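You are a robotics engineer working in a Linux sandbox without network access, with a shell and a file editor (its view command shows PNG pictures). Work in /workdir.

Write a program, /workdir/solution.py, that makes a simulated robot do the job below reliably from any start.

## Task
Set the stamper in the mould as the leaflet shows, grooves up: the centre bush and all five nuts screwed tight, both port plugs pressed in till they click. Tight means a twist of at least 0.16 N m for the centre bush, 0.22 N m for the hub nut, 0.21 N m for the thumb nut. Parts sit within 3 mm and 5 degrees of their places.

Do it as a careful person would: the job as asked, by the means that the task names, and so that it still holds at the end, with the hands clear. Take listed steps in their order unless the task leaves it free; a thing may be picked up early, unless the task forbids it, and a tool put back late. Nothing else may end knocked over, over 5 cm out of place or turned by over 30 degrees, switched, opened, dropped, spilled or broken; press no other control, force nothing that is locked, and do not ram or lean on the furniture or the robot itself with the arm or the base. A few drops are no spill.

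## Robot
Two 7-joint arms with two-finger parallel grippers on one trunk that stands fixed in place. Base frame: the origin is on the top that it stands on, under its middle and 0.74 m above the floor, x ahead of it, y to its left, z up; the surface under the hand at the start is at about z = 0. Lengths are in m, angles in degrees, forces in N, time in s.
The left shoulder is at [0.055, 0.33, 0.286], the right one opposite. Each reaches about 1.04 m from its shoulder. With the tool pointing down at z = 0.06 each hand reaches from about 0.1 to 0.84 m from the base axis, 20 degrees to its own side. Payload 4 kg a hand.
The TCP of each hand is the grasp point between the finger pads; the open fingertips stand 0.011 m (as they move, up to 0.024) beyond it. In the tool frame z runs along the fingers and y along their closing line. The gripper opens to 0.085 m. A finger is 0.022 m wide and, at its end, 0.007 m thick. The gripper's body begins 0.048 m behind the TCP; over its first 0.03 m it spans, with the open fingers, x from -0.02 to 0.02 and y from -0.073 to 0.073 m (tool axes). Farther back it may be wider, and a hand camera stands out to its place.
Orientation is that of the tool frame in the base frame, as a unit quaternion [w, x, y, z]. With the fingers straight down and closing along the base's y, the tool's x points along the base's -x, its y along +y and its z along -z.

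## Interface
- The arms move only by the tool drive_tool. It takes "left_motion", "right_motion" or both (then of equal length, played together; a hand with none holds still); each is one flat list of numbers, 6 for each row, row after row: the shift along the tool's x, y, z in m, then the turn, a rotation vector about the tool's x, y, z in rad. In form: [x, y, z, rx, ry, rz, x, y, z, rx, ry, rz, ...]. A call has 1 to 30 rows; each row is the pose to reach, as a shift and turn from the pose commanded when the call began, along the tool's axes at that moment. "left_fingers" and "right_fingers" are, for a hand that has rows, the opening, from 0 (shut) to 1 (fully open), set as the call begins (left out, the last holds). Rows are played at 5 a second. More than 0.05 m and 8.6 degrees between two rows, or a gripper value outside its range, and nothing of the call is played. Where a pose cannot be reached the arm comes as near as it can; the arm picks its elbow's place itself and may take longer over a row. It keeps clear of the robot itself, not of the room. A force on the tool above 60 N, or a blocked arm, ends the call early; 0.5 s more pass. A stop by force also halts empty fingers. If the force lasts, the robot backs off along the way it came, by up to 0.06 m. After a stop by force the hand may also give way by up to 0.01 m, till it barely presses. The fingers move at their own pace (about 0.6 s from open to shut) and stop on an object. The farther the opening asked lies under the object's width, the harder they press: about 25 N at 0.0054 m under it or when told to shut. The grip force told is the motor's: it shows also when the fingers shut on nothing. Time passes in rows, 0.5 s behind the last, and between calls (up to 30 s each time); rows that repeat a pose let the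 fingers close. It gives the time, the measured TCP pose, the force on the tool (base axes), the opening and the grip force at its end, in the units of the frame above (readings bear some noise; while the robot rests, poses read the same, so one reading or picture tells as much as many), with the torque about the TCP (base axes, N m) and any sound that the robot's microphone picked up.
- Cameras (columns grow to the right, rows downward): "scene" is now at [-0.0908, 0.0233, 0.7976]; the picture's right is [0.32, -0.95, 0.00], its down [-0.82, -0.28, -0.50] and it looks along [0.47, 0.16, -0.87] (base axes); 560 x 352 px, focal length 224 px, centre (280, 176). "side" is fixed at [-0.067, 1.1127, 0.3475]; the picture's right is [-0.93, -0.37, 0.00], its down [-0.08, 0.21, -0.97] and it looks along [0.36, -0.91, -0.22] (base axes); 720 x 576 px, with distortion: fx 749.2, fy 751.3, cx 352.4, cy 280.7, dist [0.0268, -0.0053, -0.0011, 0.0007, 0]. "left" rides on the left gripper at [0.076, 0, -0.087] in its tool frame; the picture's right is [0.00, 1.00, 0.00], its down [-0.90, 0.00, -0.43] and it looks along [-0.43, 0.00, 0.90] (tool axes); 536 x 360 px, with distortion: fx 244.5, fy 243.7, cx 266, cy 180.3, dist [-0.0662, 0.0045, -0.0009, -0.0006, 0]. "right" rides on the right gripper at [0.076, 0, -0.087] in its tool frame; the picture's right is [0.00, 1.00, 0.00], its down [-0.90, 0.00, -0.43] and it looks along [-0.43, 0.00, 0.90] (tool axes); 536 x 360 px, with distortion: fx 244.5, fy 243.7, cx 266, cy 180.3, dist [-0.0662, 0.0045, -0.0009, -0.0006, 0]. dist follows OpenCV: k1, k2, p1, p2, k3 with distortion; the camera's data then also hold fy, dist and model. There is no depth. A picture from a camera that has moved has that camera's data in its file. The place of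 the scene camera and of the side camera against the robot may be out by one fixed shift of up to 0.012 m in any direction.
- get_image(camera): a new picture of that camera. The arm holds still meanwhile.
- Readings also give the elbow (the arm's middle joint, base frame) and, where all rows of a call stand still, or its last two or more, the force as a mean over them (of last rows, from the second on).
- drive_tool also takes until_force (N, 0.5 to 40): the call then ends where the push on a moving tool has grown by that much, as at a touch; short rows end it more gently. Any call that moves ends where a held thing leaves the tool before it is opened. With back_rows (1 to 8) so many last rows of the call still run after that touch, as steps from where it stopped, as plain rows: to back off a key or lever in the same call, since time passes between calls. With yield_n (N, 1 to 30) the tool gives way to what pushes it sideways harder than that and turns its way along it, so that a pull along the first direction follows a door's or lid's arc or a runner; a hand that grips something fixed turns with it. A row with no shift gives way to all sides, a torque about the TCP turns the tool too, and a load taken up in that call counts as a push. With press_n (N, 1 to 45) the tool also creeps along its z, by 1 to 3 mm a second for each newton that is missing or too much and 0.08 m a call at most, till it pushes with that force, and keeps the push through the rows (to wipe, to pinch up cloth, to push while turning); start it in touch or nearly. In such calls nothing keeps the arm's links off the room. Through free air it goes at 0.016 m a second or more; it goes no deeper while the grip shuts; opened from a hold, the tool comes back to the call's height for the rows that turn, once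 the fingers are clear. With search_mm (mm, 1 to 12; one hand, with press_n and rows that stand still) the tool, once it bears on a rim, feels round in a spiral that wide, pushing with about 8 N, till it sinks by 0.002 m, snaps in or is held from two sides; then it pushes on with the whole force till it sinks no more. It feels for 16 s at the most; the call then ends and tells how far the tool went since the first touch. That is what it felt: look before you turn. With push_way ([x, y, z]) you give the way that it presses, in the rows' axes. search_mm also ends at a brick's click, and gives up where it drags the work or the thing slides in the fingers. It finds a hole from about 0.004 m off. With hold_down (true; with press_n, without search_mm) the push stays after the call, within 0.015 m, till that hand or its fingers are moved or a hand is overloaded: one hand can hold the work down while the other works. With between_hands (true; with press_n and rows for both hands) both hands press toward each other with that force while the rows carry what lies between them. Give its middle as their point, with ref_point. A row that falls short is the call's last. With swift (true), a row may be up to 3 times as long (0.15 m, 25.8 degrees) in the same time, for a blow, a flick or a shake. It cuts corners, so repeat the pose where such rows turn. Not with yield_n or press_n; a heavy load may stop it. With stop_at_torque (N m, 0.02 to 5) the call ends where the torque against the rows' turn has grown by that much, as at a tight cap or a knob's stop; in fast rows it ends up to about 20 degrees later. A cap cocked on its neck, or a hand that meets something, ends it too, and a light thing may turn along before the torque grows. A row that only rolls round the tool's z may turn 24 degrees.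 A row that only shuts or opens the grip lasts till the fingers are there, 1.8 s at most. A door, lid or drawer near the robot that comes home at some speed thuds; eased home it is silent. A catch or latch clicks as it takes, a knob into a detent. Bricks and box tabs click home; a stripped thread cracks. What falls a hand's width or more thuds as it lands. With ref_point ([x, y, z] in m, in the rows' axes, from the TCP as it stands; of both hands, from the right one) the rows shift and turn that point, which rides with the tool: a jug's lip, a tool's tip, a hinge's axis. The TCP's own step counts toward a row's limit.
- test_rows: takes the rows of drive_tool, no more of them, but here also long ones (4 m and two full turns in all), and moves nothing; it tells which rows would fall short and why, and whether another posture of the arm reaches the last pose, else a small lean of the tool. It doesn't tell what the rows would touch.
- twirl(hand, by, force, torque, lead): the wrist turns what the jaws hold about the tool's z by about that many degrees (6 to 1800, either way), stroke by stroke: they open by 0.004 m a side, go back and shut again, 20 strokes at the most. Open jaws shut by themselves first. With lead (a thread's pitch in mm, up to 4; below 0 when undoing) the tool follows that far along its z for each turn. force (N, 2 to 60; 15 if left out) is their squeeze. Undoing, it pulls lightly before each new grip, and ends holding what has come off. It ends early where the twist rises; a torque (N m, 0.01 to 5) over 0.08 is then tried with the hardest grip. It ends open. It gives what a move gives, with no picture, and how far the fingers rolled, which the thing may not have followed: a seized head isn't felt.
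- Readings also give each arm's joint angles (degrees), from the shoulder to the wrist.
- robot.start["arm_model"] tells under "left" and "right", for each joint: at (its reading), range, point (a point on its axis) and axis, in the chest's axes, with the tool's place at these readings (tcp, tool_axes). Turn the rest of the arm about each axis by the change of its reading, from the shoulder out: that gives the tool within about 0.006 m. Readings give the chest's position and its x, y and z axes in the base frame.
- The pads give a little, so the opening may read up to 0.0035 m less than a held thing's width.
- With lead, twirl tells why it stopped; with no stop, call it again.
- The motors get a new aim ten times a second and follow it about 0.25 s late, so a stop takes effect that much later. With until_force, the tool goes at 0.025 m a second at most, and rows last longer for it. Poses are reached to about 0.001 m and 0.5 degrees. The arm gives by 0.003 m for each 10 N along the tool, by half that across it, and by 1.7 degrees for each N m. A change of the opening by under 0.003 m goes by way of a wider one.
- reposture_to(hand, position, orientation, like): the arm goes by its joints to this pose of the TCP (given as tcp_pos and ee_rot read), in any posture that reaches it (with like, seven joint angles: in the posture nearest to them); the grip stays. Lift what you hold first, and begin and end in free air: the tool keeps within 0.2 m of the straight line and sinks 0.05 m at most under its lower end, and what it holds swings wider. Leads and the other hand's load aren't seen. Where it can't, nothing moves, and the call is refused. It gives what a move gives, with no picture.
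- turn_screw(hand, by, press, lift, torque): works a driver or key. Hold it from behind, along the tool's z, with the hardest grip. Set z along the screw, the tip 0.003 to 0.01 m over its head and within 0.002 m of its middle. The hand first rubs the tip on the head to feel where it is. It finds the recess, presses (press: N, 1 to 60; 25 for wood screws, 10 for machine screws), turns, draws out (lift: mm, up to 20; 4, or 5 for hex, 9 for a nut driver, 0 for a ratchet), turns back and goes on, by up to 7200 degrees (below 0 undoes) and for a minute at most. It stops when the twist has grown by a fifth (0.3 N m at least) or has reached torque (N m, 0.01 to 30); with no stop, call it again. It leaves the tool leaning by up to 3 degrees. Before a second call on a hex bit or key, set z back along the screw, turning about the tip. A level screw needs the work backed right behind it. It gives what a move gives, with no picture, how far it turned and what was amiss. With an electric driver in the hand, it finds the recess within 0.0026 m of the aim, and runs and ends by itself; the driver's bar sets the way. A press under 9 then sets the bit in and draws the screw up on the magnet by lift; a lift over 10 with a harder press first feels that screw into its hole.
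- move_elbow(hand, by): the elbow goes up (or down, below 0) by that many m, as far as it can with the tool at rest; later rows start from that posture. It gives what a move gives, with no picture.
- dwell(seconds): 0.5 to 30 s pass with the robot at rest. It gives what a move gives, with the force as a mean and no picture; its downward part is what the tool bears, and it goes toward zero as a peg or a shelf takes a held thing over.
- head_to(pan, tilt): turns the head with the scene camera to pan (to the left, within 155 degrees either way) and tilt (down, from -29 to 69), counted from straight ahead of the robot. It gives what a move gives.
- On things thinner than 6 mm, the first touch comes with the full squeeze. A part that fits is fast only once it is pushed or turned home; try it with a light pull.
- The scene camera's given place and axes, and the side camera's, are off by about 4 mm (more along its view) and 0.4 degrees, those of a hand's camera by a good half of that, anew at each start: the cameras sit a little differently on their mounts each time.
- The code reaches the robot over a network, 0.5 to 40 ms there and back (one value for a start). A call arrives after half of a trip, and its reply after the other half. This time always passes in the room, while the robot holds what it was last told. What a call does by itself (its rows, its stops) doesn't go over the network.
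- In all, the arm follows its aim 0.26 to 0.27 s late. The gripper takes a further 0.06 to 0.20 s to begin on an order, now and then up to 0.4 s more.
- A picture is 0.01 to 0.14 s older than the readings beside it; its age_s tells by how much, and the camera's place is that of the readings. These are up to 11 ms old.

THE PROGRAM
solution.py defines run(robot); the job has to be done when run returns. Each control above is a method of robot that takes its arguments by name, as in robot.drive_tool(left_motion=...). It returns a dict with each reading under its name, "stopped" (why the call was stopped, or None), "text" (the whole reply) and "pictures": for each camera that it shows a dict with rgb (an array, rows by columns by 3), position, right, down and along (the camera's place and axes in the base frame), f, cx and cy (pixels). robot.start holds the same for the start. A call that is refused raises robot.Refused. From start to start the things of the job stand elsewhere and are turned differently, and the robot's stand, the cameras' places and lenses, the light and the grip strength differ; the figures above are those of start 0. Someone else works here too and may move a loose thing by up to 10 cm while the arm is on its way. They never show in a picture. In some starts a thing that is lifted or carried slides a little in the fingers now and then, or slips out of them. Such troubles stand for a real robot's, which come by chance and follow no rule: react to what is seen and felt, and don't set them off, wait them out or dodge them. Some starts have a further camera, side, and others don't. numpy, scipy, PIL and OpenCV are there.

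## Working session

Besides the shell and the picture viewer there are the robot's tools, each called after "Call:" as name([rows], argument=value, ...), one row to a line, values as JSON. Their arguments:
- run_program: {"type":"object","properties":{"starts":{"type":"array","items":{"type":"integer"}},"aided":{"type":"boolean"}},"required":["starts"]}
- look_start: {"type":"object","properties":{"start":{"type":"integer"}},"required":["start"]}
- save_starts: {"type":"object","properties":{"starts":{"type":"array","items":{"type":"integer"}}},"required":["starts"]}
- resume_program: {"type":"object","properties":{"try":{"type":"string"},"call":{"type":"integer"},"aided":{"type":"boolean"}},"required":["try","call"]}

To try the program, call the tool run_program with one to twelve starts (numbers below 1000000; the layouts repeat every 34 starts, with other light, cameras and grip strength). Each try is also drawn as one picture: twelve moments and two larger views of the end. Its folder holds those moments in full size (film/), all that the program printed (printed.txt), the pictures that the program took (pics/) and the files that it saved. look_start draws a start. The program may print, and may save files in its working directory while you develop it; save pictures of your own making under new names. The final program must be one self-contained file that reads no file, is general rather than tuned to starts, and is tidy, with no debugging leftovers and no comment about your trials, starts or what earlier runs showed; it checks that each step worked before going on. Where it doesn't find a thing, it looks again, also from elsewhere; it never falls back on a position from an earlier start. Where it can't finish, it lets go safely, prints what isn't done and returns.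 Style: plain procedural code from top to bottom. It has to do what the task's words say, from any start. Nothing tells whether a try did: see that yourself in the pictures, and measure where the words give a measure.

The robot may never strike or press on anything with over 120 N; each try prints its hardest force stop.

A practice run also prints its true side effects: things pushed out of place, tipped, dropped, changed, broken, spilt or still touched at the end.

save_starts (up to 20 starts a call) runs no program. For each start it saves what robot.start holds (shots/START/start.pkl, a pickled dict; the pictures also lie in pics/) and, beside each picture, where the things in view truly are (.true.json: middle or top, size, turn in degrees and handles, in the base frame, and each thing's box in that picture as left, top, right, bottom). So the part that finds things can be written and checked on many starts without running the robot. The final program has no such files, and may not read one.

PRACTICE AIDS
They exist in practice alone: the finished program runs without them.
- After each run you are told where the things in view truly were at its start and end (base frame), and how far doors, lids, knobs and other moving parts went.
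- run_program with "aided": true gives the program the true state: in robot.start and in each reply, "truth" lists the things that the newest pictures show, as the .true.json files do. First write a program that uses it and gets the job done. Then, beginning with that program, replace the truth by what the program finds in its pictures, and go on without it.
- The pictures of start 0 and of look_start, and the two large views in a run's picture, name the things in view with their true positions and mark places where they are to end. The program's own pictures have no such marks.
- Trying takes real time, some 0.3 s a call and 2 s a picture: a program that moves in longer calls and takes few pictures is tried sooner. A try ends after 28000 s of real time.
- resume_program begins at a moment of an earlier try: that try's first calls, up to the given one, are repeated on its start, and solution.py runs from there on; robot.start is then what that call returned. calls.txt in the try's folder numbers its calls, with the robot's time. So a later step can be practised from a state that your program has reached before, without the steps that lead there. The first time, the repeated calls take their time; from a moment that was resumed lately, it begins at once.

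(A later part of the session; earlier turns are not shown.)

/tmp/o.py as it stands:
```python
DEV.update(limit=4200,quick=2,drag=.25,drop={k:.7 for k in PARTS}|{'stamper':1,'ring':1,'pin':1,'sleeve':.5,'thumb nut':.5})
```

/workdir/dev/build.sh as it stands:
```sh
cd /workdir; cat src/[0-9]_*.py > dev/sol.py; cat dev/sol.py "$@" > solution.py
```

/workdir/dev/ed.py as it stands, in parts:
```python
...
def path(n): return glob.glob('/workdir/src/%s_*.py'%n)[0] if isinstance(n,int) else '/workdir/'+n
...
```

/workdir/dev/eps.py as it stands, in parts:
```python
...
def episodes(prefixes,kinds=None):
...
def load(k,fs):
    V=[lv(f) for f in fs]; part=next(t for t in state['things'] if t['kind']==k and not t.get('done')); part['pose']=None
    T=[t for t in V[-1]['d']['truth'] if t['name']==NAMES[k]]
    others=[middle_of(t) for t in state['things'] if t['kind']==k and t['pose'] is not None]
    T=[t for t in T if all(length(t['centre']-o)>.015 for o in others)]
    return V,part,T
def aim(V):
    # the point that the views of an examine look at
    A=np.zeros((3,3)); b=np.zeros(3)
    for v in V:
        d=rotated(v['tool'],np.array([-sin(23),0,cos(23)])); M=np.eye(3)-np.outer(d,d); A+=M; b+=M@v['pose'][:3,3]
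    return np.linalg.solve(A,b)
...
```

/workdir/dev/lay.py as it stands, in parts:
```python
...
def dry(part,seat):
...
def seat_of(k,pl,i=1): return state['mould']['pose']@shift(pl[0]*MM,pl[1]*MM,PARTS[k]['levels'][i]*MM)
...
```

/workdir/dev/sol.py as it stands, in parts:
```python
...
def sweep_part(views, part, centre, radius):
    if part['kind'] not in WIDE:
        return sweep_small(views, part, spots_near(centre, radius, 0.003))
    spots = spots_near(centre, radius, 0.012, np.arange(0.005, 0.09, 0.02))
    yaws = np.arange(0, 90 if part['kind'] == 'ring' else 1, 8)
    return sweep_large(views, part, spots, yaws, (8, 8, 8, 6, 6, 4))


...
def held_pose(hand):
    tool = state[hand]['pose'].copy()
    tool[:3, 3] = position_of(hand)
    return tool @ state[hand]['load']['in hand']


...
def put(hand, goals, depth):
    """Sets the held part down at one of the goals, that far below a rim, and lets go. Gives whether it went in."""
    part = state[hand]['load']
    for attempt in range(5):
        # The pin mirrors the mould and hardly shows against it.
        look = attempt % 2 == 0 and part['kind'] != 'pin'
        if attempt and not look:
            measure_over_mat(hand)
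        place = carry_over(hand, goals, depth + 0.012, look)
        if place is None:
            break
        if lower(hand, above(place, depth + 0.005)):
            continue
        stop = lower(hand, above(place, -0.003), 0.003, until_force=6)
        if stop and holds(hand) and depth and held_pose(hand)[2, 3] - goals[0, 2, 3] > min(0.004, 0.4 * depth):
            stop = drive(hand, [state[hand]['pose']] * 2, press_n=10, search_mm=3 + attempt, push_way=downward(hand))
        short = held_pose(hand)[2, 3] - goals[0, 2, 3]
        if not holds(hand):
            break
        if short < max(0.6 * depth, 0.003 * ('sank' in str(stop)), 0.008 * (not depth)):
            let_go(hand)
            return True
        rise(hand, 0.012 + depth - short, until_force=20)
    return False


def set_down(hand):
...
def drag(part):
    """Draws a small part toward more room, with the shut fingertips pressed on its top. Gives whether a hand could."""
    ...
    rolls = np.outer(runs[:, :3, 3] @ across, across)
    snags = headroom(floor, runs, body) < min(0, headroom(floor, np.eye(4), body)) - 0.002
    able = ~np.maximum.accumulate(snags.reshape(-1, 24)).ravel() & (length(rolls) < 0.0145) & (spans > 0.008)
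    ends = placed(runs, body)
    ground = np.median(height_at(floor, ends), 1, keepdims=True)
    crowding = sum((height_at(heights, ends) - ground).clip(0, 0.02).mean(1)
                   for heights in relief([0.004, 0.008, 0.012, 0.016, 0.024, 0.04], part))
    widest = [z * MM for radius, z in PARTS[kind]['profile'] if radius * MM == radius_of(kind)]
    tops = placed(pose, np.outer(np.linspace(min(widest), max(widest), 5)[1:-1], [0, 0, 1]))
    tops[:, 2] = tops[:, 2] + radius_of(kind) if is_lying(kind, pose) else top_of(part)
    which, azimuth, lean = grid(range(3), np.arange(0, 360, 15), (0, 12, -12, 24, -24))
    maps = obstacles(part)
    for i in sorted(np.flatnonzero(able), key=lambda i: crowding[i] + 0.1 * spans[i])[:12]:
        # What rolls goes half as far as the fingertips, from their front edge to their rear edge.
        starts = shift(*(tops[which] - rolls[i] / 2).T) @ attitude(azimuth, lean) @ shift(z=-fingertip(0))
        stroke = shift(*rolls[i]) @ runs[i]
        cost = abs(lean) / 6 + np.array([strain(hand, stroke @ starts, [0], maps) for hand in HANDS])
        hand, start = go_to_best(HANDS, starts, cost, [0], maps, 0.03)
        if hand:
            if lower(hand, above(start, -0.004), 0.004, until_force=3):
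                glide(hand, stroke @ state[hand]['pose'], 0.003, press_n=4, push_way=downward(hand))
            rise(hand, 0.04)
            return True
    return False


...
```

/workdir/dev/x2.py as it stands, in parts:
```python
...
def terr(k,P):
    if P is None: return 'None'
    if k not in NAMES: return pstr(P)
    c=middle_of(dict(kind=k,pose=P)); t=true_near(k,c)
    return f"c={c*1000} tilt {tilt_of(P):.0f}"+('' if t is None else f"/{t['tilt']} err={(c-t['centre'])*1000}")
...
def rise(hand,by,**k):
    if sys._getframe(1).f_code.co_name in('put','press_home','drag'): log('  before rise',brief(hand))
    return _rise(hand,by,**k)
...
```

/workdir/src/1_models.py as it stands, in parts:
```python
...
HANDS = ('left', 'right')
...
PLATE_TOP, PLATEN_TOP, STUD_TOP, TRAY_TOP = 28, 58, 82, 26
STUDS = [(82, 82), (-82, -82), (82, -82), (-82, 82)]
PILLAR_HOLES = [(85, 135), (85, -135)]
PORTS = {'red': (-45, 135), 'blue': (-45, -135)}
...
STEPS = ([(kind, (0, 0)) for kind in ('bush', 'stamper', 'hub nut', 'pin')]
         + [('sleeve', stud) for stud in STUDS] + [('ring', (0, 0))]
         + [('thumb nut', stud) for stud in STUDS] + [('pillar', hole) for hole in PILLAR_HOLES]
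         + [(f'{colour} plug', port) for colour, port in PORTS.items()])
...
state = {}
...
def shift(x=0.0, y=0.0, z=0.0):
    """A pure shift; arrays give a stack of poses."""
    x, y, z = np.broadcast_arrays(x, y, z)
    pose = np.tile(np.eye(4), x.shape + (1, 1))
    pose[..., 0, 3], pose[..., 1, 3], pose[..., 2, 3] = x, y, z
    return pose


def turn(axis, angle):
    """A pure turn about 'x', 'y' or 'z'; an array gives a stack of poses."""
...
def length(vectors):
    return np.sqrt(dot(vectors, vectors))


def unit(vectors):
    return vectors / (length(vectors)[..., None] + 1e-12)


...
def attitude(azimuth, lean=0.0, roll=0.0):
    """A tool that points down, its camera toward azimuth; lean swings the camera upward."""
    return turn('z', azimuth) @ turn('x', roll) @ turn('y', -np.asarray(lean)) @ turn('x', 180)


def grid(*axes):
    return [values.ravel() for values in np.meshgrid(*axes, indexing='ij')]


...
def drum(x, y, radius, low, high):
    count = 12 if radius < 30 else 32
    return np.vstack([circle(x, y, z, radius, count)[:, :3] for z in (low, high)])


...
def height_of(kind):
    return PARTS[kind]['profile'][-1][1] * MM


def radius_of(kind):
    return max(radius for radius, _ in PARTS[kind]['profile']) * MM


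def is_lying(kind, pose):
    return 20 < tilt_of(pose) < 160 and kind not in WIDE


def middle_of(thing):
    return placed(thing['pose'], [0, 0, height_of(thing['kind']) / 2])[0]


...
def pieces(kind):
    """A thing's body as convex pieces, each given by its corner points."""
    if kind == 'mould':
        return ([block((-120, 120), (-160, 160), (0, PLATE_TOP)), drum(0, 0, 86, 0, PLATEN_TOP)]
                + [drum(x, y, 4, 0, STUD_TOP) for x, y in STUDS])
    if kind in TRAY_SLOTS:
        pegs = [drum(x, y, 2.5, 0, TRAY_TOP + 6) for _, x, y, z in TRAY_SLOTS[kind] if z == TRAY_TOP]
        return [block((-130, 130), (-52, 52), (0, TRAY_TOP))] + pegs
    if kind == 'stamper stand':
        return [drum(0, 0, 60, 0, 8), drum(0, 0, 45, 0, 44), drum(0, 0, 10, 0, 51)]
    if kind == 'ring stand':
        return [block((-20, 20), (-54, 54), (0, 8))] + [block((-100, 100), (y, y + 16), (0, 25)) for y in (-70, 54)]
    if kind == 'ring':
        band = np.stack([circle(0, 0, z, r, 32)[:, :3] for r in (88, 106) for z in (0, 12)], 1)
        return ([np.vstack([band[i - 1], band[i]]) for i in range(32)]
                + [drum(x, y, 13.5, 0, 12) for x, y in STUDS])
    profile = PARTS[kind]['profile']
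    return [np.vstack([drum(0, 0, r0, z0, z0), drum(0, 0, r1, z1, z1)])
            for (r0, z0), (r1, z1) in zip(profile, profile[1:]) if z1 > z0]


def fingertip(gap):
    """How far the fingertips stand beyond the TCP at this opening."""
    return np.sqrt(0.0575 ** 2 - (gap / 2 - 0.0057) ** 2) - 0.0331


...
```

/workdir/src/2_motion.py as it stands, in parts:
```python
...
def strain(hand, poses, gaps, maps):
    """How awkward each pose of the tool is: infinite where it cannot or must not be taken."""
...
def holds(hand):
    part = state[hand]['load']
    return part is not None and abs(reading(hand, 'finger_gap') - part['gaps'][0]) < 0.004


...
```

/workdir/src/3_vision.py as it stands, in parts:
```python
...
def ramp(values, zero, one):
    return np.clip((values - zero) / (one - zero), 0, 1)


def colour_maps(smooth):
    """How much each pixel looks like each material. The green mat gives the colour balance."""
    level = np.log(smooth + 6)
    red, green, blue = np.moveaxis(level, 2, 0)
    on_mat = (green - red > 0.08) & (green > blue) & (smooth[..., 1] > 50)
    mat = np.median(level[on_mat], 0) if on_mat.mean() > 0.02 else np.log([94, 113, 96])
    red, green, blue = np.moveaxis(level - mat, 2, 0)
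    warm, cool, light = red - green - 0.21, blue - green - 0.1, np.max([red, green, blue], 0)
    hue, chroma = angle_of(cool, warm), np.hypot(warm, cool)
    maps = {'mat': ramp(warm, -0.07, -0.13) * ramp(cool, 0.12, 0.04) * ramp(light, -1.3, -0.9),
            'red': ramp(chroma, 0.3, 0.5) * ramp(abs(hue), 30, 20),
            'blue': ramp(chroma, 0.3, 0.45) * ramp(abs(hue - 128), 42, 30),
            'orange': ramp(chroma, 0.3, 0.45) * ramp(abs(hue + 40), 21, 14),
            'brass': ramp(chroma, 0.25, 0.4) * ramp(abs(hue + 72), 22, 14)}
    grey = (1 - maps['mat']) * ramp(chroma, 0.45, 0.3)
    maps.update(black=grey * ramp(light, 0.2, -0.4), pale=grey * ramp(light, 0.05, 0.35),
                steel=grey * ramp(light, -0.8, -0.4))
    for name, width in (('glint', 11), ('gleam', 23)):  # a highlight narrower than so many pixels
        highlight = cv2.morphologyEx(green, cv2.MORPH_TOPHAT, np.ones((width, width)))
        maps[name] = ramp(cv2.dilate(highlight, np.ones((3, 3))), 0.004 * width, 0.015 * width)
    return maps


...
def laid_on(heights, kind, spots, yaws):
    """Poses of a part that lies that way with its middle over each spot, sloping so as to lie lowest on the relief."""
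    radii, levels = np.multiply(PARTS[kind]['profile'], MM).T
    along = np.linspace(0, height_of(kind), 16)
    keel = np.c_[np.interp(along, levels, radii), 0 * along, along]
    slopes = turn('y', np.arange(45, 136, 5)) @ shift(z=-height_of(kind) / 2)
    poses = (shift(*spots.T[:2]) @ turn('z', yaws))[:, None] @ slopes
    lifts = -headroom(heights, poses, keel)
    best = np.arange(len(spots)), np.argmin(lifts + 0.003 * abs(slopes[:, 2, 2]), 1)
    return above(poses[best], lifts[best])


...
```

```bash
cd /workdir; python3 - <<'E'
import sys; sys.path.insert(0,'dev'); from ed import *
sub(1,"PILLAR_HOLES = [","BOLTS = [(107, 45), (-107, -45), (107, -45), (-107, 45)]\nPILLAR_HOLES = [",
"+ [drum(x, y, 4, 0, STUD_TOP) for x, y in STUDS])","+ [drum(x, y, 4, 0, STUD_TOP) for x, y in STUDS] + [drum(x, y, 6, 0, PLATE_TOP + 3) for x, y in BOLTS])")
E
sh dev/build.sh; cd dev; time ./E 022_ 021_start15 k=pin,pillar w=s n=3; cat t5.py; cat off.py
```

```text
021:15:252 pin sc IN  T.76 T.75 T.75 3s
021:15:503 pillar sc IN  T.76 .29 .26 4s
021:15:540 pillar sc out .48 .41 .39 4s
021:15:582 pillar sc IN  T.79 T.78 T.64 11s
022:10:333 pin sc IN  T.72 T.72 .52 3s
022:12:1232 pillar sc out T.66 T.64 n.62 4s
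022:12:323 pin sc out .46 .44 .44 3s
022:13:285 pin sc IN  T.77 T.72 .53 3s
022:13:642 pillar sc IN  T.80 T.79 n.51 4s
022:13:699 pillar sc out .35 .31 .31 4s
022:13:755 pillar sc IN  T.78 T.70 n.49 10s
022:16:1101 pillar sc out .37 .34 .30 3s
022:16:1189 pillar sc out .51 .48 .47 1s
022:16:318 pin sc IN  T.76 T.69 .46 2s
022:16:843 pillar sc IN  T.84 T.79 T.60 3s
022:16:896 pillar sc IN  T.73 .39 .29 3s
022:16:950 pillar sc IN  .54 T.43 .35 9s
022:18:1121 pillar sc out .33 .31 .29 2s
022:18:1164 pillar sc out .43 .42 .35 3s
022:18:341 pin sc IN  T.84 T.79 T.71 1s
022:18:798 pillar sc out n.46 .42 .41 4s
022:18:880 pillar sc IN  T.86 .32 .31 4s
022:18:935 pillar sc IN  T.87 .50 .48 10s
022:21:304 pin sc IN  T.68 T.64 .51 3s
022:21:447 pin sc out .59 .46 .43 2s
022:21:942 pillar sc IN  T.77 .41 .40 5s
022:21:963 pillar sc IN  T.74 .54 .53 9s
# survey offline from the saved views of a run
from off import *
import cProfile,pstats
for run in sys.argv[1:]:
    reset(); fs=sorted(glob.glob('/workdir/runs/%s/v*.pkl'%run)); ds=[pickle.load(open(f,'rb')) for f in fs]
    err={d['hand']:d['err'] for d in ds}; V=[]
    for f,d in zip(fs,ds):
        if d['tag']: break
        d['picture']['rgb']=cv2.imdecode(d['png'],1)[...,::-1].copy(); state[d['hand']]['camera error']=err[d['hand']]; V.append(hand_view(d['hand'],d['picture'],d['gap']))
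    state['mould']['pose']=d['things'][0]['pose']; T=sum([d['truth'] or [] for d in ds[:len(V)]],[])
    sol.scan=lambda *a:None; t=time.time()
    pr=cProfile.Profile(); pr.enable() if len(sys.argv)==2 else 0; survey(V); pr.disable()
    print(run,len(V),'views %.0f s'%(time.time()-t),' | '.join(f"{p['kind']} {terr(T,p['kind'],p['pose']) if p['pose'] is not None else None}" for p in {q['kind']:q for q in state['things']}.values() if p['kind'] in NAMES and p['kind'] not in('sleeve','pillar')))
    if len(sys.argv)==2: pstats.Stats(pr).sort_stats('tottime').print_stats(8)
    print('   stock',[round(float(stock_score(V,[p for p in state['things'] if p.get('tray') is t][:4],t['pose']@turn('z',a))),2) for t in state['things'] if t['kind'] in TRAY_SLOTS for a in (0,180)])
import sys,pickle,glob,json,time; sys.path.insert(0,'/workdir/dev')
from sol import *
import sol, geo
np.set_printoptions(precision=2,suppress=True,linewidth=200)
def reset():
    state.clear(); state['things']=[]; state['mould']=add_thing('mould')
    for h in HANDS: state[h]={'shoulder':np.array([.06,.33*SIDE[h],.286]),'camera error':np.eye(4),'load':None}
    for h in HANDS: state[h]['pose']=from_polar(h,[.42,105*SIDE[h],.28,0,0,0])
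def draw(view,items,sc=2,crop=None,mask=True):
    im=view['picture']['rgb'][...,::-1].copy()
    if mask: im[cv2.morphologyEx(view['free'],cv2.MORPH_GRADIENT,np.ones((2,2)))>0]=(255,128,0)
    im=cv2.resize(im,None,fx=sc,fy=sc,interpolation=cv2.INTER_CUBIC)
    for i,(kind,pose) in enumerate(items):
        for u in project(view,placed(pose,outline(kind,eye_in(view,pose))[:,:3])): cv2.circle(im,tuple(int(v) for v in ((u+.5)*sc-.5)*16),16,[(0,255,0),(255,0,255),(0,255,255)][i%3],-1,cv2.LINE_AA,4)
    if crop is not None:
        c,r=crop; im=cv2.getRectSubPix(im,(int(2*r*sc),int(2*r*sc)),(float(c[0]*sc),float(c[1]*sc)))
    return im
def tile(ims,n,f='/tmp/m.png'):
    h=max(i.shape[0] for i in ims); w=max(i.shape[1] for i in ims); W=np.zeros((h*-(-len(ims)//n),w*n,3),np.uint8)
    for k,i in enumerate(ims): W[h*(k//n):h*(k//n)+i.shape[0],w*(k%n):w*(k%n)+i.shape[1]]=i
    cv2.imwrite(f,W)
reset()
def lv(f,things=True):
    d=pickle.load(open(f,'rb')); d['picture']['rgb']=cv2.imdecode(d['png'],1)[...,::-1].copy(); state[d['hand']]['camera error']=d['err']
    if things: state['things']=[{'sure':False,'done':False,'tray':None,'missed at':[],'not at':[]}|t for t in d['things']]; state['mould']=state['things'][0]
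    v=hand_view(d['hand'],d['picture'],d['gap']); v['d']=d; return v
NAMES={'bush':'centre bush','stamper':'nickel stamper','hub nut':'hub nut','pin':'centre pin','sleeve':'spacer sleeve','ring':'clamp ring','thumb nut':'thumb nut','pillar':'guide pillar','red plug':'red port plug','blue plug':'blue port plug'}
def terr(T,k,P):
    c=middle_of(dict(kind=k,pose=P)); T=[t for t in T if t['name']==NAMES[k]]
    if not T: return f'{c*1000} tilt {tilt_of(P):.0f}'
    t=min(T,key=lambda t:length(t['centre']-c)); return f"{np.round((c-t['centre'])*1000,1)} tilt {tilt_of(P):.0f}/{t['tilt']}"
real	1m7.737s
user	2m4.346s
sys	0m0.809s
```

```bash
cd /workdir/dev; ./E 022_ 021_start15 k=pin,pillar w=e n=1 | awk '{print $2,$4,$5}' | sort | awk '{k=$1" "$2; a[k]=a[k]" "$3} END{for(k in a) print k":"a[k]}'; echo; ./E 022_ 021_ k=bush,hub_nut,sleeve,thumb_nut,red_plug,blue_plug,ring,stamper w=s n=1 | sed 's/ nut/nut/; s/ plug/plug/' | awk '{print $2,$4,$5}' | sort | awk '{k=$1" "$2; a[k]=a[k]" "$3} END{for(k in a) print k":"a[k]}'
```

```text
pin out: .25 .25 .29 .29 .30 .31 .32 .32 .32 .32 .32 .33 .33 .33 .33 .34 .34 .34 .34 .34 .35 .35 .35 .35 .35 .35 .37 .37 .37 .37 .37 .37 .37 .38 .39 .39 .39 .39 .39 .39 .40 .40 .40 .41 .43 .44 .45 T.70 n.74
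pillar IN: T.73 T.73 T.80 T.81 T.83 T.84 T.85 T.88 T.88
pin IN: T.72 T.75 T.81
pillar out: .19 .21 .22 .22 .23 .24 .25 .25 .25 .26 .27 .27 .27 .27 .27 .28 .28 .29 .29 .29 .30 .31 .31 .31 .31 .31 .32 .32 .32 .34 .34 .34 .35 .36 .39 .48 .49 .52 0s

thumbnut out: .49 T1.05
hubnut IN: T.90 T.91 T.92
for in: fs];
thumbnut IN: T.62 T.64 T.66 T1.00 T1.03 T1.04 T1.04 T1.04 T1.05 T1.07 T1.12
t=time.time() : 
bush out: .24 .26 T.91
bush IN: .91 T.73 T.77 T.83 T.85
"/workdir/dev/eps.py", 41,: in
sleeve out: .40 .48 .50
 :   
sleeve IN: T.59 T.82 T.89 T.89 T.93 T.94 T.97 T1.02 T1.07
hubnut out: .44
blueplug out: 1.01
ring IN: T.81 T1.01 T1.02 T1.02 T1.03
(most call: last):
redplug IN: .49 T.80
stamper IN: T.84 T.98 T1.01 T1.05
"/workdir/dev/eps.py", 26,: in
```

```bash
cd /workdir/dev; cat st.py; cat lay.py; cat drop.py; cat t8.py; ls ../runs | sed 's/_start/ /' | awk '{a[$1]=a[$1]" "$2} END{for(k in a) print k":"a[k]}' | sort | tail -6
```

```text
# stats of match lines per part
import sys,glob,re,numpy as np,collections
S=collections.defaultdict(list)
for run in sorted(sum([glob.glob('/workdir/runs/'+a+'*') for a in sys.argv[1:]],[])):
    k=None
    for l in open(run+'/log.txt'):
        m=re.search(r'===== (.*) \(',l)
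        if m: k=m[1]
        m=re.search(r'(pick_up|measure_grip|glance|examine) #(\d+) ([-\d.]+) c=.* tilt (\d+)/(\d+) err=\[(.*?)\]',l)
        if m:
            e=np.array(m[6].split(),float); S[k,m[1]].append((float(m[3]),np.hypot(*e[:2]),abs(e[2]),min(abs(int(m[4])-int(m[5])),abs(180-int(m[4])-int(m[5]))),run.split('start')[1]+':'+m[2]))
for (k,w),v in S.items():
    a=np.array([x[:4] for x in v]); print(f"{k:9} {w[:7]:7} n={len(v):2} score {np.median(a[:,0]):.2f} min {np.sort(a[:,0])[:2]} {v[a[:,0].argmin()][4]:7} xy {np.median(a[:,1]):.1f}/{a[:,1].max():.1f} {v[a[:,1].argmax()][4]:7} z {np.median(a[:,2]):.1f}/{a[:,2].max():.1f} tilt {a[:,3].max():.0f}")
from off import *
import os
def mould_of(s):
    f='/workdir/dev/moulds.pkl'; D=pickle.load(open(f,'rb')) if os.path.exists(f) else {}
    if s not in D:
        reset(); p=pickle.load(open(f'/workdir/shots/{s}/start.pkl','rb'))['pictures']['scene']; v=make_view(p,camera_pose(p))
        spots=np.column_stack(grid(np.arange(0.2,0.6,0.012),np.arange(-0.55,0.55,0.012),0))
        D[s]=sweep_large([v],state['mould'],spots,np.arange(-24,25,6),(8,8,0,0,0,3))[0]; pickle.dump(D,open(f,'wb'))
    return D[s]
def layout(s):
    M,sc=mould_of(s); reset(); T=json.load(open(f'/workdir/shots/{s}/pics/000_scene.true.json'))['things']
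    M=shift(round((M[0,3]-.01)/.05)*.05+.01,round((M[1,3]-.03)/.05)*.05+.03); state['mould']['pose']=M; P={}
    for t in T:
        k=[a for a,b in NAMES.items() if b==t['name']][0]; c=t['centre']
        th=add_thing(k,shift(*c)@turn('z',t['yaw'])@turn('y',t['tilt'])@shift(z=-height_of(k)/2)); P.setdefault(k,[]).append(th)
    state['things']+=[dict(kind='sleeve tray',pose=P['sleeve'][1]['pose']@shift(0,-.025,-.0265)),dict(kind='nut tray',pose=P['thumb nut'][2]['pose']@shift(0,-.025,-.026))]
    for k in('ring','stamper'): p=P[k][0]['pose']; add_thing(k+' stand',shift(*p[:2,3])@turn('z',(yaw_of(p)+45)%90-45))
    for h in HANDS: state[h]['parked']=True
    return P
def fake_travel(hand,goal,gap=None,then=()):
    if not routes(hand,state[hand]['pose'],goal,gap or .03,state[hand]['load']): return False
    state[hand].update(pose=goal,parked=False); o=OTHER[hand]; state[o].update(parked=True,pose=from_polar(o,[.42,100*SIDE[o],.25,0,0,0])); state['then']=then; return True
sol.travel=fake_travel
def dry(part,seat):
    o=''; goals=like_poses(part['kind'],seat)
    for _ in range(4):
        for cramped,targets in ((c,t) for c in (False,True) for t in itertools.chain([goals],stopovers(part,goals))):
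            h=reach_for(part,targets,cramped)
            if h: break
        else: return o+'NONE'
        pick,place=state['then'][0][0],state['then'][2][0]; o+=f"{h[0].upper() if cramped else h[0]}{'e' if part['gaps'][0]!=PARTS[part['kind']]['width']*MM else ''}{180-tilt_of(pick):.0f}"
        part['pose']=place@part['in hand']; state[h]['pose']=above(place,.06)
        if targets is goals: return o
        o+=f'/{180-tilt_of(place):.0f}>'
    return o+'LOOP'
def seat_of(k,pl,i=1): return state['mould']['pose']@shift(pl[0]*MM,pl[1]*MM,PARTS[k]['levels'][i]*MM)
if __name__=='__main__':
  for s in map(int,sys.argv[1:]):
    P=layout(s); t0=time.time(); o=f"{s} {state['mould']['pose'][:2,3]} {mould_of(s)[1]:.2f}"; last=None
    for k,pl in STEPS[:-1]:
        part=P[k].pop(); r=dry(part,seat_of(k,pl)); part['pose']=seat_of(k,pl,2)
        if len(r)>3 or r[0].isupper() or int(r[1:])>24: o+=f' {k}:{r}'
    print(o,round(time.time()-t0),'s',flush=True)
from lay import *
rng=np.random.default_rng(int(sys.argv[1])); out=[]
for n in range(int(sys.argv[2])):
    s=rng.integers(34); P=layout(s); i=rng.choice([0,2,3,4,5,6,7,9,10,11,12,13,14,15,15,13])
    for k,pl in STEPS[:i]: P[k].pop()['pose']=seat_of(k,pl,2)
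    k,pl=STEPS[i]; part=P[k].pop(); seat=seat_of(k,pl); H,=relief([0],part,keep_out=False); body=np.vstack(pieces(k)); body=np.vstack([body*[1,1,f]+[0,0,(1-f)*height_of(k)/2] for f in (1,.6,.2)]); a=part['pose'][:3,3]
    def ok(p,z): h=height_at(H,placed(p,body)); return h.max()<=z+1e-4 and (h>z-1e-4).mean()>.8
    while True:
        c=a+(seat[:3,3]-a)*rng.random()+rng.normal(0,.05,3); z=float(height_at(H,c)); R=resting_poses(k)
        w={'bush':(.2,.05),'hub nut':(.9,0),'sleeve':(.15,0),'thumb nut':(.4,.5),'red plug':(.02,.15)}.get(k,(0,0)); u=rng.random()
        p=shift(*c[:2],z)@turn('z',rng.random()*360)@R[0 if u<w[0] else 1 if u<sum(w) else 2]
        if z<.06 and not .04<z<.05 and c[0]>0 and c[0]<seat_of(k,(0,0))[0,3]+.15 and ok(p,z): break
    wall=0
    if rng.random()<.5:
        d=rotated(p,np.array([0,1.,0]))*rng.choice([-1,1])*.001
        for j in range(120):
            if not ok(shift(*d)@p,z) or not 0<p[0,3]<.5: wall=1; break
            p=shift(*d)@p
    part['pose']=p; t=time.time(); m=middle_of(part)*1000; r=dry(part,seat)
    print(s,k,m.round(),'rel',(m-seat_of(k,(0,0))[:3,3]*1000).round()[:2],'tilt %.0f dir %.0f'%(tilt_of(p),angle_of(p[1,2],p[0,2])),'wall'*wall,r,round(time.time()-t),'s',flush=True)
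from lay import *
sol.lower=lambda *a,**k:'t'; sol.rise=lambda *a,**k:None
def gl(hand,goal,*a,**k): state['stroke']=goal[:3,3]-state[hand]['pose'][:3,3]
sol.glide=gl
import re
for l in open('/tmp/d1.txt').readlines()+open('/tmp/d2.txt').readlines():
    if 'NONE' not in l: continue
    m=re.match(r'(\d+) (.*?) \[(.*?)\].*tilt (\d+) dir (\S+)',l); P=layout(int(m[1])); k=m[2]; c=np.array(m[3].split(),float)*MM
    i=[a for a,_ in STEPS].index(k)
    for a,pl in STEPS[:i]: P[a].pop()['pose']=seat_of(a,pl,2)
    part=P[k].pop(); part['pose']=shift(*c)@turn('z',int(m[5]))@turn('y',int(m[4]))@shift(z=-height_of(k)/2); o=l[:40]
    for n in range(4):
        t=time.time()
        if not drag(part): o+=' NODRAG'; break
        s=state['stroke']; ac=unit(np.cross(part['pose'][:3,2],[0,0,1]))*is_lying(k,part['pose']); s=s-ac*(s@ac)/2; part['pose']=shift(*s)@part['pose']; o+=f' {(s[:2]*1000).round()} {time.time()-t:.0f}s'
        r=dry(part,seat_of(*STEPS[i]))
        if 'NONE' not in r: o+=' '+r; break
    print(o,flush=True)
017: 11 5
018: 15 20 6 9
019: 9
020: 15 2 20 5 6 9
021: 0 14 15 20 25 26 3 6
022: 10 12 13 16 17 18 21 8
```

```bash
cd /workdir/dev; cat /tmp/e0.txt /tmp/e1.txt | grep -E "T\.[56]| \.49| \.91| 1\.01|Error"; cat ev.py
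```

```text
021:0:420 thumb nut sc IN  T.64 5s
021:14:372 thumb nut sc IN  T.66 2s
021:0:387 thumb nut sc out .49 1s
021:3:542 blue plug sc out 1.01 2s
021:6:414 sleeve sc IN  T.59 2s
021:6:624 thumb nut sc IN  T.62 6s
022:13:892 red plug sc IN  .49 2s
022:17:136 bush sc IN  .91 5s
# usage: ev.py run:start:n ... : crops of an episode's views around the truth (t) or best match (b)
from eps import *
o=dict(a.split('=') for a in sys.argv[1:] if '=' in a); want=[a for a in sys.argv[1:] if '=' not in a]; ims=[]
for name,k,w,fs,st in episodes({'%s_start%s'%tuple(a.split(':')[:2]) for a in want}):
    if name not in want: continue
    V,part,T=load(k,fs); c=aim(V) if w=='examine' else part['last seen']; r=.04 if w=='examine' else (.13,.28,1.3)[st-1]
    R=sweep_part(V,part,c,r) if o.get('d','1')=='1' else []
    p=np.array(min(T,key=lambda x:length(x['centre']-c))['centre']) if o.get('at','t')=='t' else middle_of(dict(kind=k,pose=R[0][0]))
    for v in showing(V,scenery(),p[None])[:3]: ims.append(draw(v,[(k,P) for P,s in R[:1]],float(o.get('s',2)),(project(v,p[None])[0],int(o.get('r',75))),False))
tile(ims,int(o.get('n',6)))
```

```bash
cd /workdir/dev; sed -i "s/part=next(t for t in state\['things'\] if t\['kind'\]==k and not t.get('done'))/part=next((t for t in state['things'] if t['kind']==k and not t.get('done')),None) or add_thing(k)/" eps.py; python3 ev.py 021:0:420 021:6:414 021:6:624 022:13:892 r=50 s=2
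```

```text
(no output)
```

View /tmp/m.png

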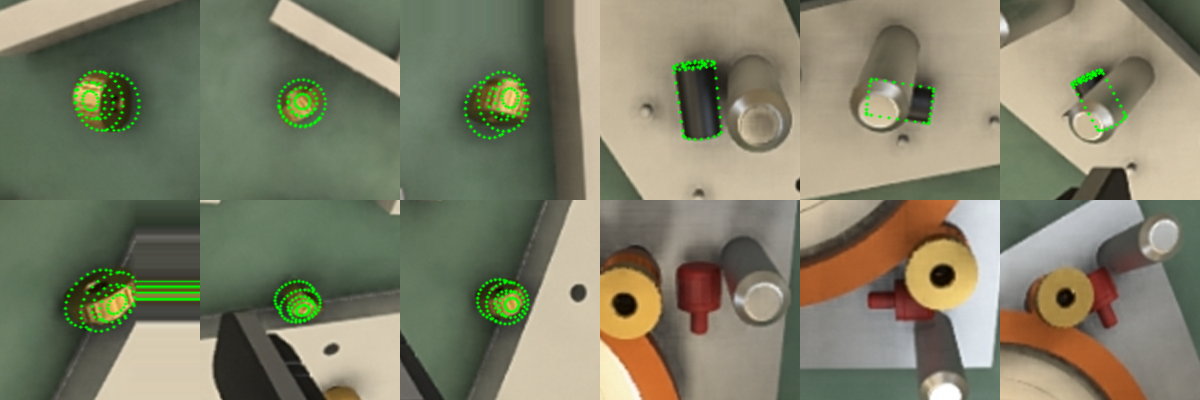

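```bash
cd /workdir/dev; cat > t11.py <<'E'
from eps import *
import lay
from lay import dry,seat_of
sol.lower=lambda *a,**k:'t'; sol.rise=lambda *a,**k:None
def gl(hand,goal,*a,**k): state['stroke']=goal[:3,3]-state[hand]['pose'][:3,3]
sol.glide=gl
for name,k,w,fs,st in episodes(['021_','022_'],['thumb nut','red plug']):
    if w!='examine': continue
    V,part,T=load(k,fs); c=aim(V); T=[t for t in T if length(t['centre']-c)<.04]
    if not T or not 10<T[0]['tilt']<170: continue
    R=sweep_part(V,part,c,.04); print(name,k,[(round(s,2),terr(T,k,P)) for P,s in R[:2]])
    if name.startswith('022:13') and k=='red plug': part['pose']=R[0][0]; pickle.dump((state['things'],part),open('/tmp/plug.pkl','wb'))
E
python3 t11.py
```

```text
021:0:432 thumb nut [(np.float64(0.55), '[-1.1  2.  -4.2] tilt 42/90'), (np.float64(0.53), '[-1.3  1.6 -4. ] tilt 42/90')]
021:0:535 red plug [(np.float64(0.86), '[-0.2  0.8  0.2] tilt 90/90'), (np.float64(0.84), '[-0.   0.8 -0. ] tilt 89/90')]
021:14:381 thumb nut [(np.float64(0.54), '[ 0.5 -1.2 -2.4] tilt 4/90'), (np.float64(0.52), '[-1.3 -6.4  6.4] tilt 41/90')]
021:15:670 red plug [(np.float64(0.91), '[-0.4  1.1 -0.1] tilt 91/90'), (np.float64(0.91), '[-0.4  1.  -0.1] tilt 91/90')]
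021:25:512 red plug [(np.float64(0.86), '[1.1 0.5 0.1] tilt 90/90'), (np.float64(0.86), '[1.1 0.5 0.2] tilt 90/90')]
021:25:541 red plug [(np.float64(0.9), '[ 0.8  0.  -0. ] tilt 93/90'), (np.float64(0.89), '[ 0.9  0.1 -0.1] tilt 93/90')]
021:25:564 red plug [(np.float64(0.87), '[ 1.   0.5 -0.3] tilt 89/90'), (np.float64(0.87), '[ 1.   0.5 -0.2] tilt 89/90')]
021:26:482 red plug [(np.float64(0.83), '[-0.2  0.1  0. ] tilt 92/90'), (np.float64(0.82), '[-0.2  0.  -0. ] tilt 92/90')]
021:26:515 red plug [(np.float64(0.89), '[0.4 0.3 0.5] tilt 91/90'), (np.float64(0.88), '[0.5 0.1 0.4] tilt 91/90')]
021:3:464 red plug [(np.float64(0.86), '[ 0.2  0.1 -0.4] tilt 89/90'), (np.float64(0.64), '[-13.8  -0.5  -0.3] tilt 90/90')]
021:6:636 thumb nut [(np.float64(0.56), '[-1.4 -2.1 -0.9] tilt 45/90'), (np.float64(0.55), '[ 0.9 -1.2 -2.3] tilt 38/90')]
021:6:923 red plug [(np.float64(0.89), '[-0.2  0.3 -1. ] tilt 90/90'), (np.float64(0.89), '[-0.2  0.4 -1.1] tilt 90/90')]
022:12:971 thumb nut [(np.float64(0.64), '[ 3.3 -1.2 -2.1] tilt 38/90'), (np.float64(0.57), '[ 2.  -2.1 -0.4] tilt 42/90')]
022:12:997 thumb nut [(np.float64(0.56), '[ 0.7  2.7 -2.3] tilt 43/90'), (np.float64(0.53), '[-0.8  3.3 -1.7] tilt 45/90')]
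022:12:1171 thumb nut [(np.float64(0.62), '[ 3.4 -1.1 -1.5] tilt 41/90'), (np.float64(0.58), '[ 2.9 -0.9  1.5] tilt 177/90')]
022:13:598 thumb nut [(np.float64(1.01), '[0.6 0.5 0.1] tilt 23/22'), (np.float64(1.01), '[0.4 0.5 0. ] tilt 23/22')]
022:13:847 red plug [(np.float64(0.77), '[0.7 0.9 0.2] tilt 89/90'), (np.float64(0.76), '[0.6 0.8 0.3] tilt 90/90')]
022:13:856 red plug [(np.float64(0.58), '[14.5  0.9  1. ] tilt 91/90'), (np.float64(0.48), '[14.9 -0.3  0.3] tilt 97/90')]
022:16:784 thumb nut [(np.float64(0.61), '[ 0.4 -0.8 -1.6] tilt 49/90'), (np.float64(0.59), '[ 2.5 -0.  -2.3] tilt 43/90')]
```

```bash
cd /workdir/dev; python3 ev.py 021:0:432 021:14:381 022:12:971 022:16:784 r=40 s=2.5 d=0; B=./B; $B 022_start12 0 9000 80 | grep -A6 "thumb" | cut -c1-200 | head -30
```

```text
==thumb nut (82, 82) l0>z79 p1.03 m.99 held DROP noput
1997: scan [#945 0.96 268,-37,36 t179/180 e1] l-46>z14 p.87 m.78 held m.81 m.81e3 put
2047: [#971 0.64 356,-138,13 t90/90 e1] l-4>z14 p.83 m.78 held m.65 put
2082: [#997 0.56 178,79,13 t90/90 e1] r-35>z79 p.85 m.92 held m.82 m.87 sank put g1.03
==thumb nut (-82, -82) r-8>z79 p.99 m.90 held DROP noput
2166: scan [#1067 1.00 277,-2,86 t1/0 e1]
==thumb nut (82, -82) l0>z79 p1.03 m.93 held m.91 put g.96
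==thumb nut (-82, 82) l0>z79 p1.03 m.97 held DROP noput
2254: scan [#1127 0.97 326,-122,8 t179/180 e1] dragT
2296: [#1145 0.99 333,-129,8 t179/180 e1] l-39>z14 p.98 m.89 held m.75 put
2338: [#1171 0.61 359,-144,13 t90/90 e1] r-0>z79 p.87 m.71 held m.84 put g.99
==pillar (85, 135) l-0>z10 p.90 m.56 held DROP noput
2427: scan [#1244 0.83 300,270,11 t90/90 e1] dragT
2517:
```

View /tmp/m.png

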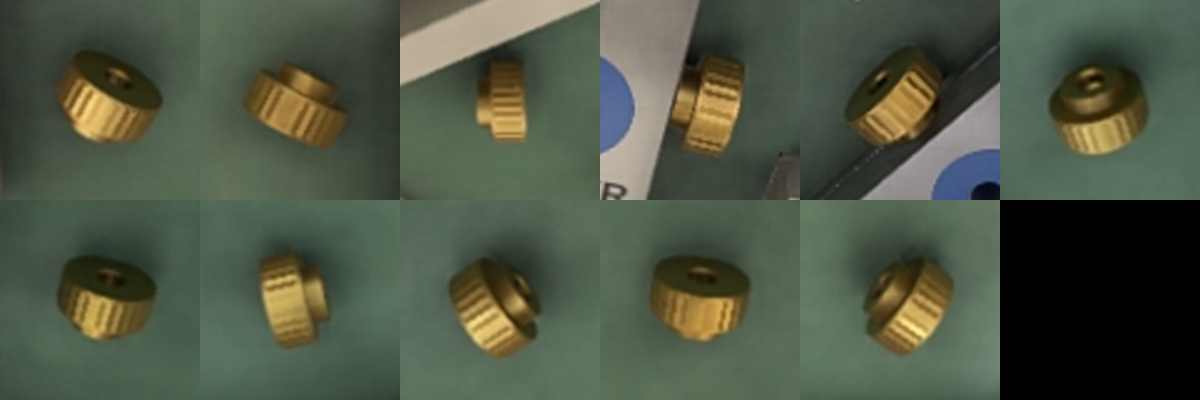

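```bash
cd /workdir; python3 - <<'E'
import sys; sys.path.insert(0,'dev'); from ed import *
sub(3,"    slopes = turn('y', np.arange(45, 136, 5)) @ shift(z=-height_of(kind) / 2)\n",
"    steepest = 45 if height_of(kind) > 2 * radius_of(kind) else 0\n    slopes = turn('y', np.arange(90 - steepest, 91 + steepest, 5)) @ shift(z=-height_of(kind) / 2)\n")
E
sh dev/build.sh; cd dev; sed -i "s/round(s,2)/'%.2f'%s/; s/R\[:2\]/R[:1]/" t11.py; python3 t11.py | grep thumb > /tmp/a.txt; cd ..;python3 - <<'E'
import sys; sys.path.insert(0,'dev'); from ed import *
sub(3,"ramp(abs(hue + 72), 22, 14)","ramp(abs(hue + 82), 32, 24)")
E
sh dev/build.sh; cd dev;  python3 t11.py | grep thumb | cut -d' ' -f4- | paste /tmp/a.txt -
```

```text
021:0:432 thumb nut [('0.86', '[ 0.5  1.5 -0.3] tilt 90/90')]	[('0.86', '[ 0.5  1.5 -0.3] tilt 90/90')]
021:14:381 thumb nut [('0.75', '[ 0.1 -0.5  0.5] tilt 90/90')]	[('0.77', '[ 0.1 -0.4  0.4] tilt 90/90')]
021:6:636 thumb nut [('0.83', '[-0.9 -0.2 -0.8] tilt 90/90')]	[('0.84', '[-0.9 -0.2 -0.8] tilt 90/90')]
022:12:971 thumb nut [('0.85', '[ 0.3 -1.2 -0.2] tilt 90/90')]	[('0.87', '[ 0.3 -1.2 -0.2] tilt 90/90')]
022:12:997 thumb nut [('0.80', '[-0.5 -0.6  0.3] tilt 90/90')]	[('0.80', '[-0.5 -0.6  0.3] tilt 90/90')]
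022:12:1171 thumb nut [('0.84', '[ 0.2 -0.9 -0.2] tilt 90/90')]	[('0.86', '[ 0.2 -0.9 -0.2] tilt 90/90')]
022:13:598 thumb nut [('1.01', '[0.5 0.6 0. ] tilt 22/22')]	[('1.01', '[0.5 0.6 0. ] tilt 22/22')]
022:16:784 thumb nut [('0.86', '[0.5 0.3 0.4] tilt 90/90')]	[('0.87', '[0.6 0.3 0.4] tilt 90/90')]
```

```bash
cd /workdir/dev; ./B 022_start13 0 9000 90 | tail -5 | cut -c1-250; cat > t12.py <<'E'
from eps import *
from lay import dry,seat_of
sol.lower=lambda *a,**k:'t'; sol.rise=lambda *a,**k:None
def gl(hand,goal,*a,**k): state['stroke']=goal[:3,3]-state[hand]['pose'][:3,3]
sol.glide=gl
for name,k,w,fs,st in episodes(['022_start13'],['red plug']):
    if name.endswith('847'): break
V,part,T=load(k,fs); part['pose']=sweep_part(V,part,aim(V),.04)[0][0]
for h in HANDS: state[h]['parked']=True
print(middle_of(part),part['pose'][:3,2],state['mould']['pose'][:3,3])
for n in range(4):
    t=time.time()
    r=dry(part,seat_of(*STEPS[-2])); print(r,time.time()-t)
    if 'NONE' not in r: break
    if not drag(part): print(' NODRAG'); break
    s=state['stroke']; ac=unit(np.cross(part['pose'][:3,2],[0,0,1]))*is_lying(k,part['pose']); s=s-ac*(s@ac)/2; part['pose']=shift(*s)@part['pose']; print((s[:2]*1000).round(),time.time()-t)
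E
python3 t12.py
```

```text
1350: [#777 0.72 326,74,12 t90/90 e1] r-40>z10 p.50 m.42 held m.68 put g.95
==red plug (-45, 135)
1391: [#805 1.03 163,-583,17 t1/0 e1] r-1>z18 p1.00 m.75 held DROP noput
1437: scan [#847 0.76 427,-282,39 t89/90 e1] dragF uncF
1467: no(#856 0.60) scan scan no(#901 0.50) FAILED the right arm cannot be moved out of the way OOR OOR OOR
[ 0.43 -0.28  0.04] [1.   0.01 0.02] [ 0.36 -0.17  0.  ]
NONE 26.96015167236328
 NODRAG
```

```bash
cd /workdir; python3 - <<'E'
import sys; sys.path.insert(0,'dev'); from ed import *
sub(5,"np.linspace(min(widest), max(widest), 5)[1:-1]","np.linspace(min(widest), max(widest), 5)",
"    which, azimuth, lean = grid(range(3), np.arange(0, 360, 15), (0, 12, -12, 24, -24))\n",
"    which, azimuth, lean, roll = grid(range(5), np.arange(0, 360, 15), (0, 12, -12, 24, -24), (0, 12, -12))\n",
"@ attitude(azimuth, lean) @ shift(z=-fingertip(0))","@ attitude(azimuth, lean, roll) @ shift(z=-fingertip(0))",
"        cost = abs(lean) / 6 + np.array([strain(hand, stroke @ starts, [0], maps) for hand in HANDS])\n",
"        cost = (which - 2) ** 2 + (abs(lean) + abs(roll)) / 6 + [strain(h, stroke @ starts, [0], maps) for h in HANDS]\n")
E
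sh dev/build.sh; cd dev; python3 t12.py
```

```text
[ 0.43 -0.28  0.04] [1.   0.01 0.02] [ 0.36 -0.17  0.  ]
NONE 22.831817865371704
[-23. -13.] 23.211663007736206
R23/10>r50 11.834858655929565
```

```bash
cd /workdir; python3 - <<'E'
import sys; sys.path.insert(0,'dev'); from ed import *
sub(5,"""        rise(hand, 0.012 + depth - short, until_force=20)
    return False
""","""        rise(hand, 0.012 + depth - short, until_force=20)
    # What has slipped out right over its place may have dropped in.
    return not holds(hand) and length((held_pose(hand) - goals[0])[:2, 3]) < 0.004
""")
E
sh dev/build.sh; cd dev; (python3 t5.py 022_start10 022_start17 021_start20 & python3 t5.py 022_start13 022_start21 021_start0; wait) 2>&1 | cut -c1-330; cd ..; echo "DEV.update(limit=7000)" > /tmp/o.py; sh dev/build.sh dev/h_base.py dev/x2.py /tmp/o.py
```

```text
022_start13 16 views 32 s pin [ 0.6  0.4 -0. ] tilt 0/0 | thumb nut [1.6 0.8 0. ] tilt 0/0 | ring [0.6 0.2 0.3] tilt 0/0 | stamper [ 0.8  0.  -0.4] tilt 0/0 | bush [ 0.4 -0.7  1.1] tilt 1/0 | hub nut [ 1.4  0.8 -0.1] tilt 0/0 | red plug [1.  1.  0.1] tilt 2/0 | blue plug [ 184.51 -389.08   16.47] tilt 2
   stock [0.95, -0.02, 1.0, 0.0]
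022_start21 16 views 33 s pin [-0.  -1.2 -0. ] tilt 0/0 | thumb nut [ 0.5 -1.   0. ] tilt 0/0 | ring [ 0.1 -1.2  0.3] tilt 0/0 | stamper [ 0.3 -1.5 -0.2] tilt 0/0 | bush [ 0.6 -0.6 -0.2] tilt 0/0 | hub nut [ 0.3 -1.2  0.1] tilt 0/0 | red plug [ 0.2 -1.5 -0.4] tilt 2/0 | blue plug [ 147.72 -517.9    14.96] tilt 3
   stock [0.88, -0.02, 1.0, 0.0]
021_start0 16 views 30 s pin [-0.5  0.2 -0. ] tilt 0/0 | thumb nut [0.4 0.7 0. ] tilt 0/0 | ring [-0.3  0.2  0.5] tilt 0/0 | stamper [-0.1  1.5 -0.4] tilt 0/0 | bush [-0.6  0.7  0.3] tilt 0/0 | hub nut [ 0.5  0.1 -0.5] tilt 1/0 | red plug [ 0.7 -0.1 -0.4] tilt 6/7 | blue plug [161.19  10.27  17.16] tilt 3
   stock [0.87, -0.05, 0.99, 0.0]
022_start10 20 views 36 s pin [ 1.2  0.3 -0. ] tilt 0/0 | thumb nut [1.1 0.3 0. ] tilt 0/0 | ring [0.3 0.7 0.2] tilt 0/0 | stamper [1.3 0.6 0. ] tilt 0/0 | bush [0.5 0.2 0.2] tilt 0/0 | hub nut [0.6 0.6 0.1] tilt 0/0 | red plug [ 1.4  1.  -0.2] tilt 2/0 | blue plug [ 173.42 -392.85   16.05] tilt 2
   stock [0.84, -0.01, 0.99, 0.0]
022_start17 17 views 35 s pin [ 0.1 -0.5 -0. ] tilt 0/0 | thumb nut [-0.1 -0.9  0. ] tilt 0/0 | ring [-0.1 -1.   0.3] tilt 0/0 | stamper [-0.6 -0.8  0.2] tilt 0/0 | bush [-0.2 -0.7  0. ] tilt 0/0 | hub nut [ 0.4 -1.5 -0.1] tilt 2/0 | red plug [-0.5 -1.  -0.5] tilt 2/0 | blue plug [ 177.89 -597.58    9.9 ] tilt 90
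   stock [0.88, -0.0, 0.97, 0.0]
021_start20 18 views 33 s pin [-0.   0.5 -0. ] tilt 0/0 | thumb nut [-0.2  0.4 -0. ] tilt 0/0 | ring [-0.8  0.3  0.1] tilt 0/0 | stamper [-0.4  0.1 -0.1] tilt 0/0 | bush [-0.7  0.  -0.1] tilt 0/0 | hub nut [-0.9  0.4  0. ] tilt 1/0 | red plug [-0.5 -0.5 -0.6] tilt 4/6 | blue plug [ 336.55 -217.54   17.23] tilt 1
   stock [0.78, -0.03, 1.0, -0.0]
```

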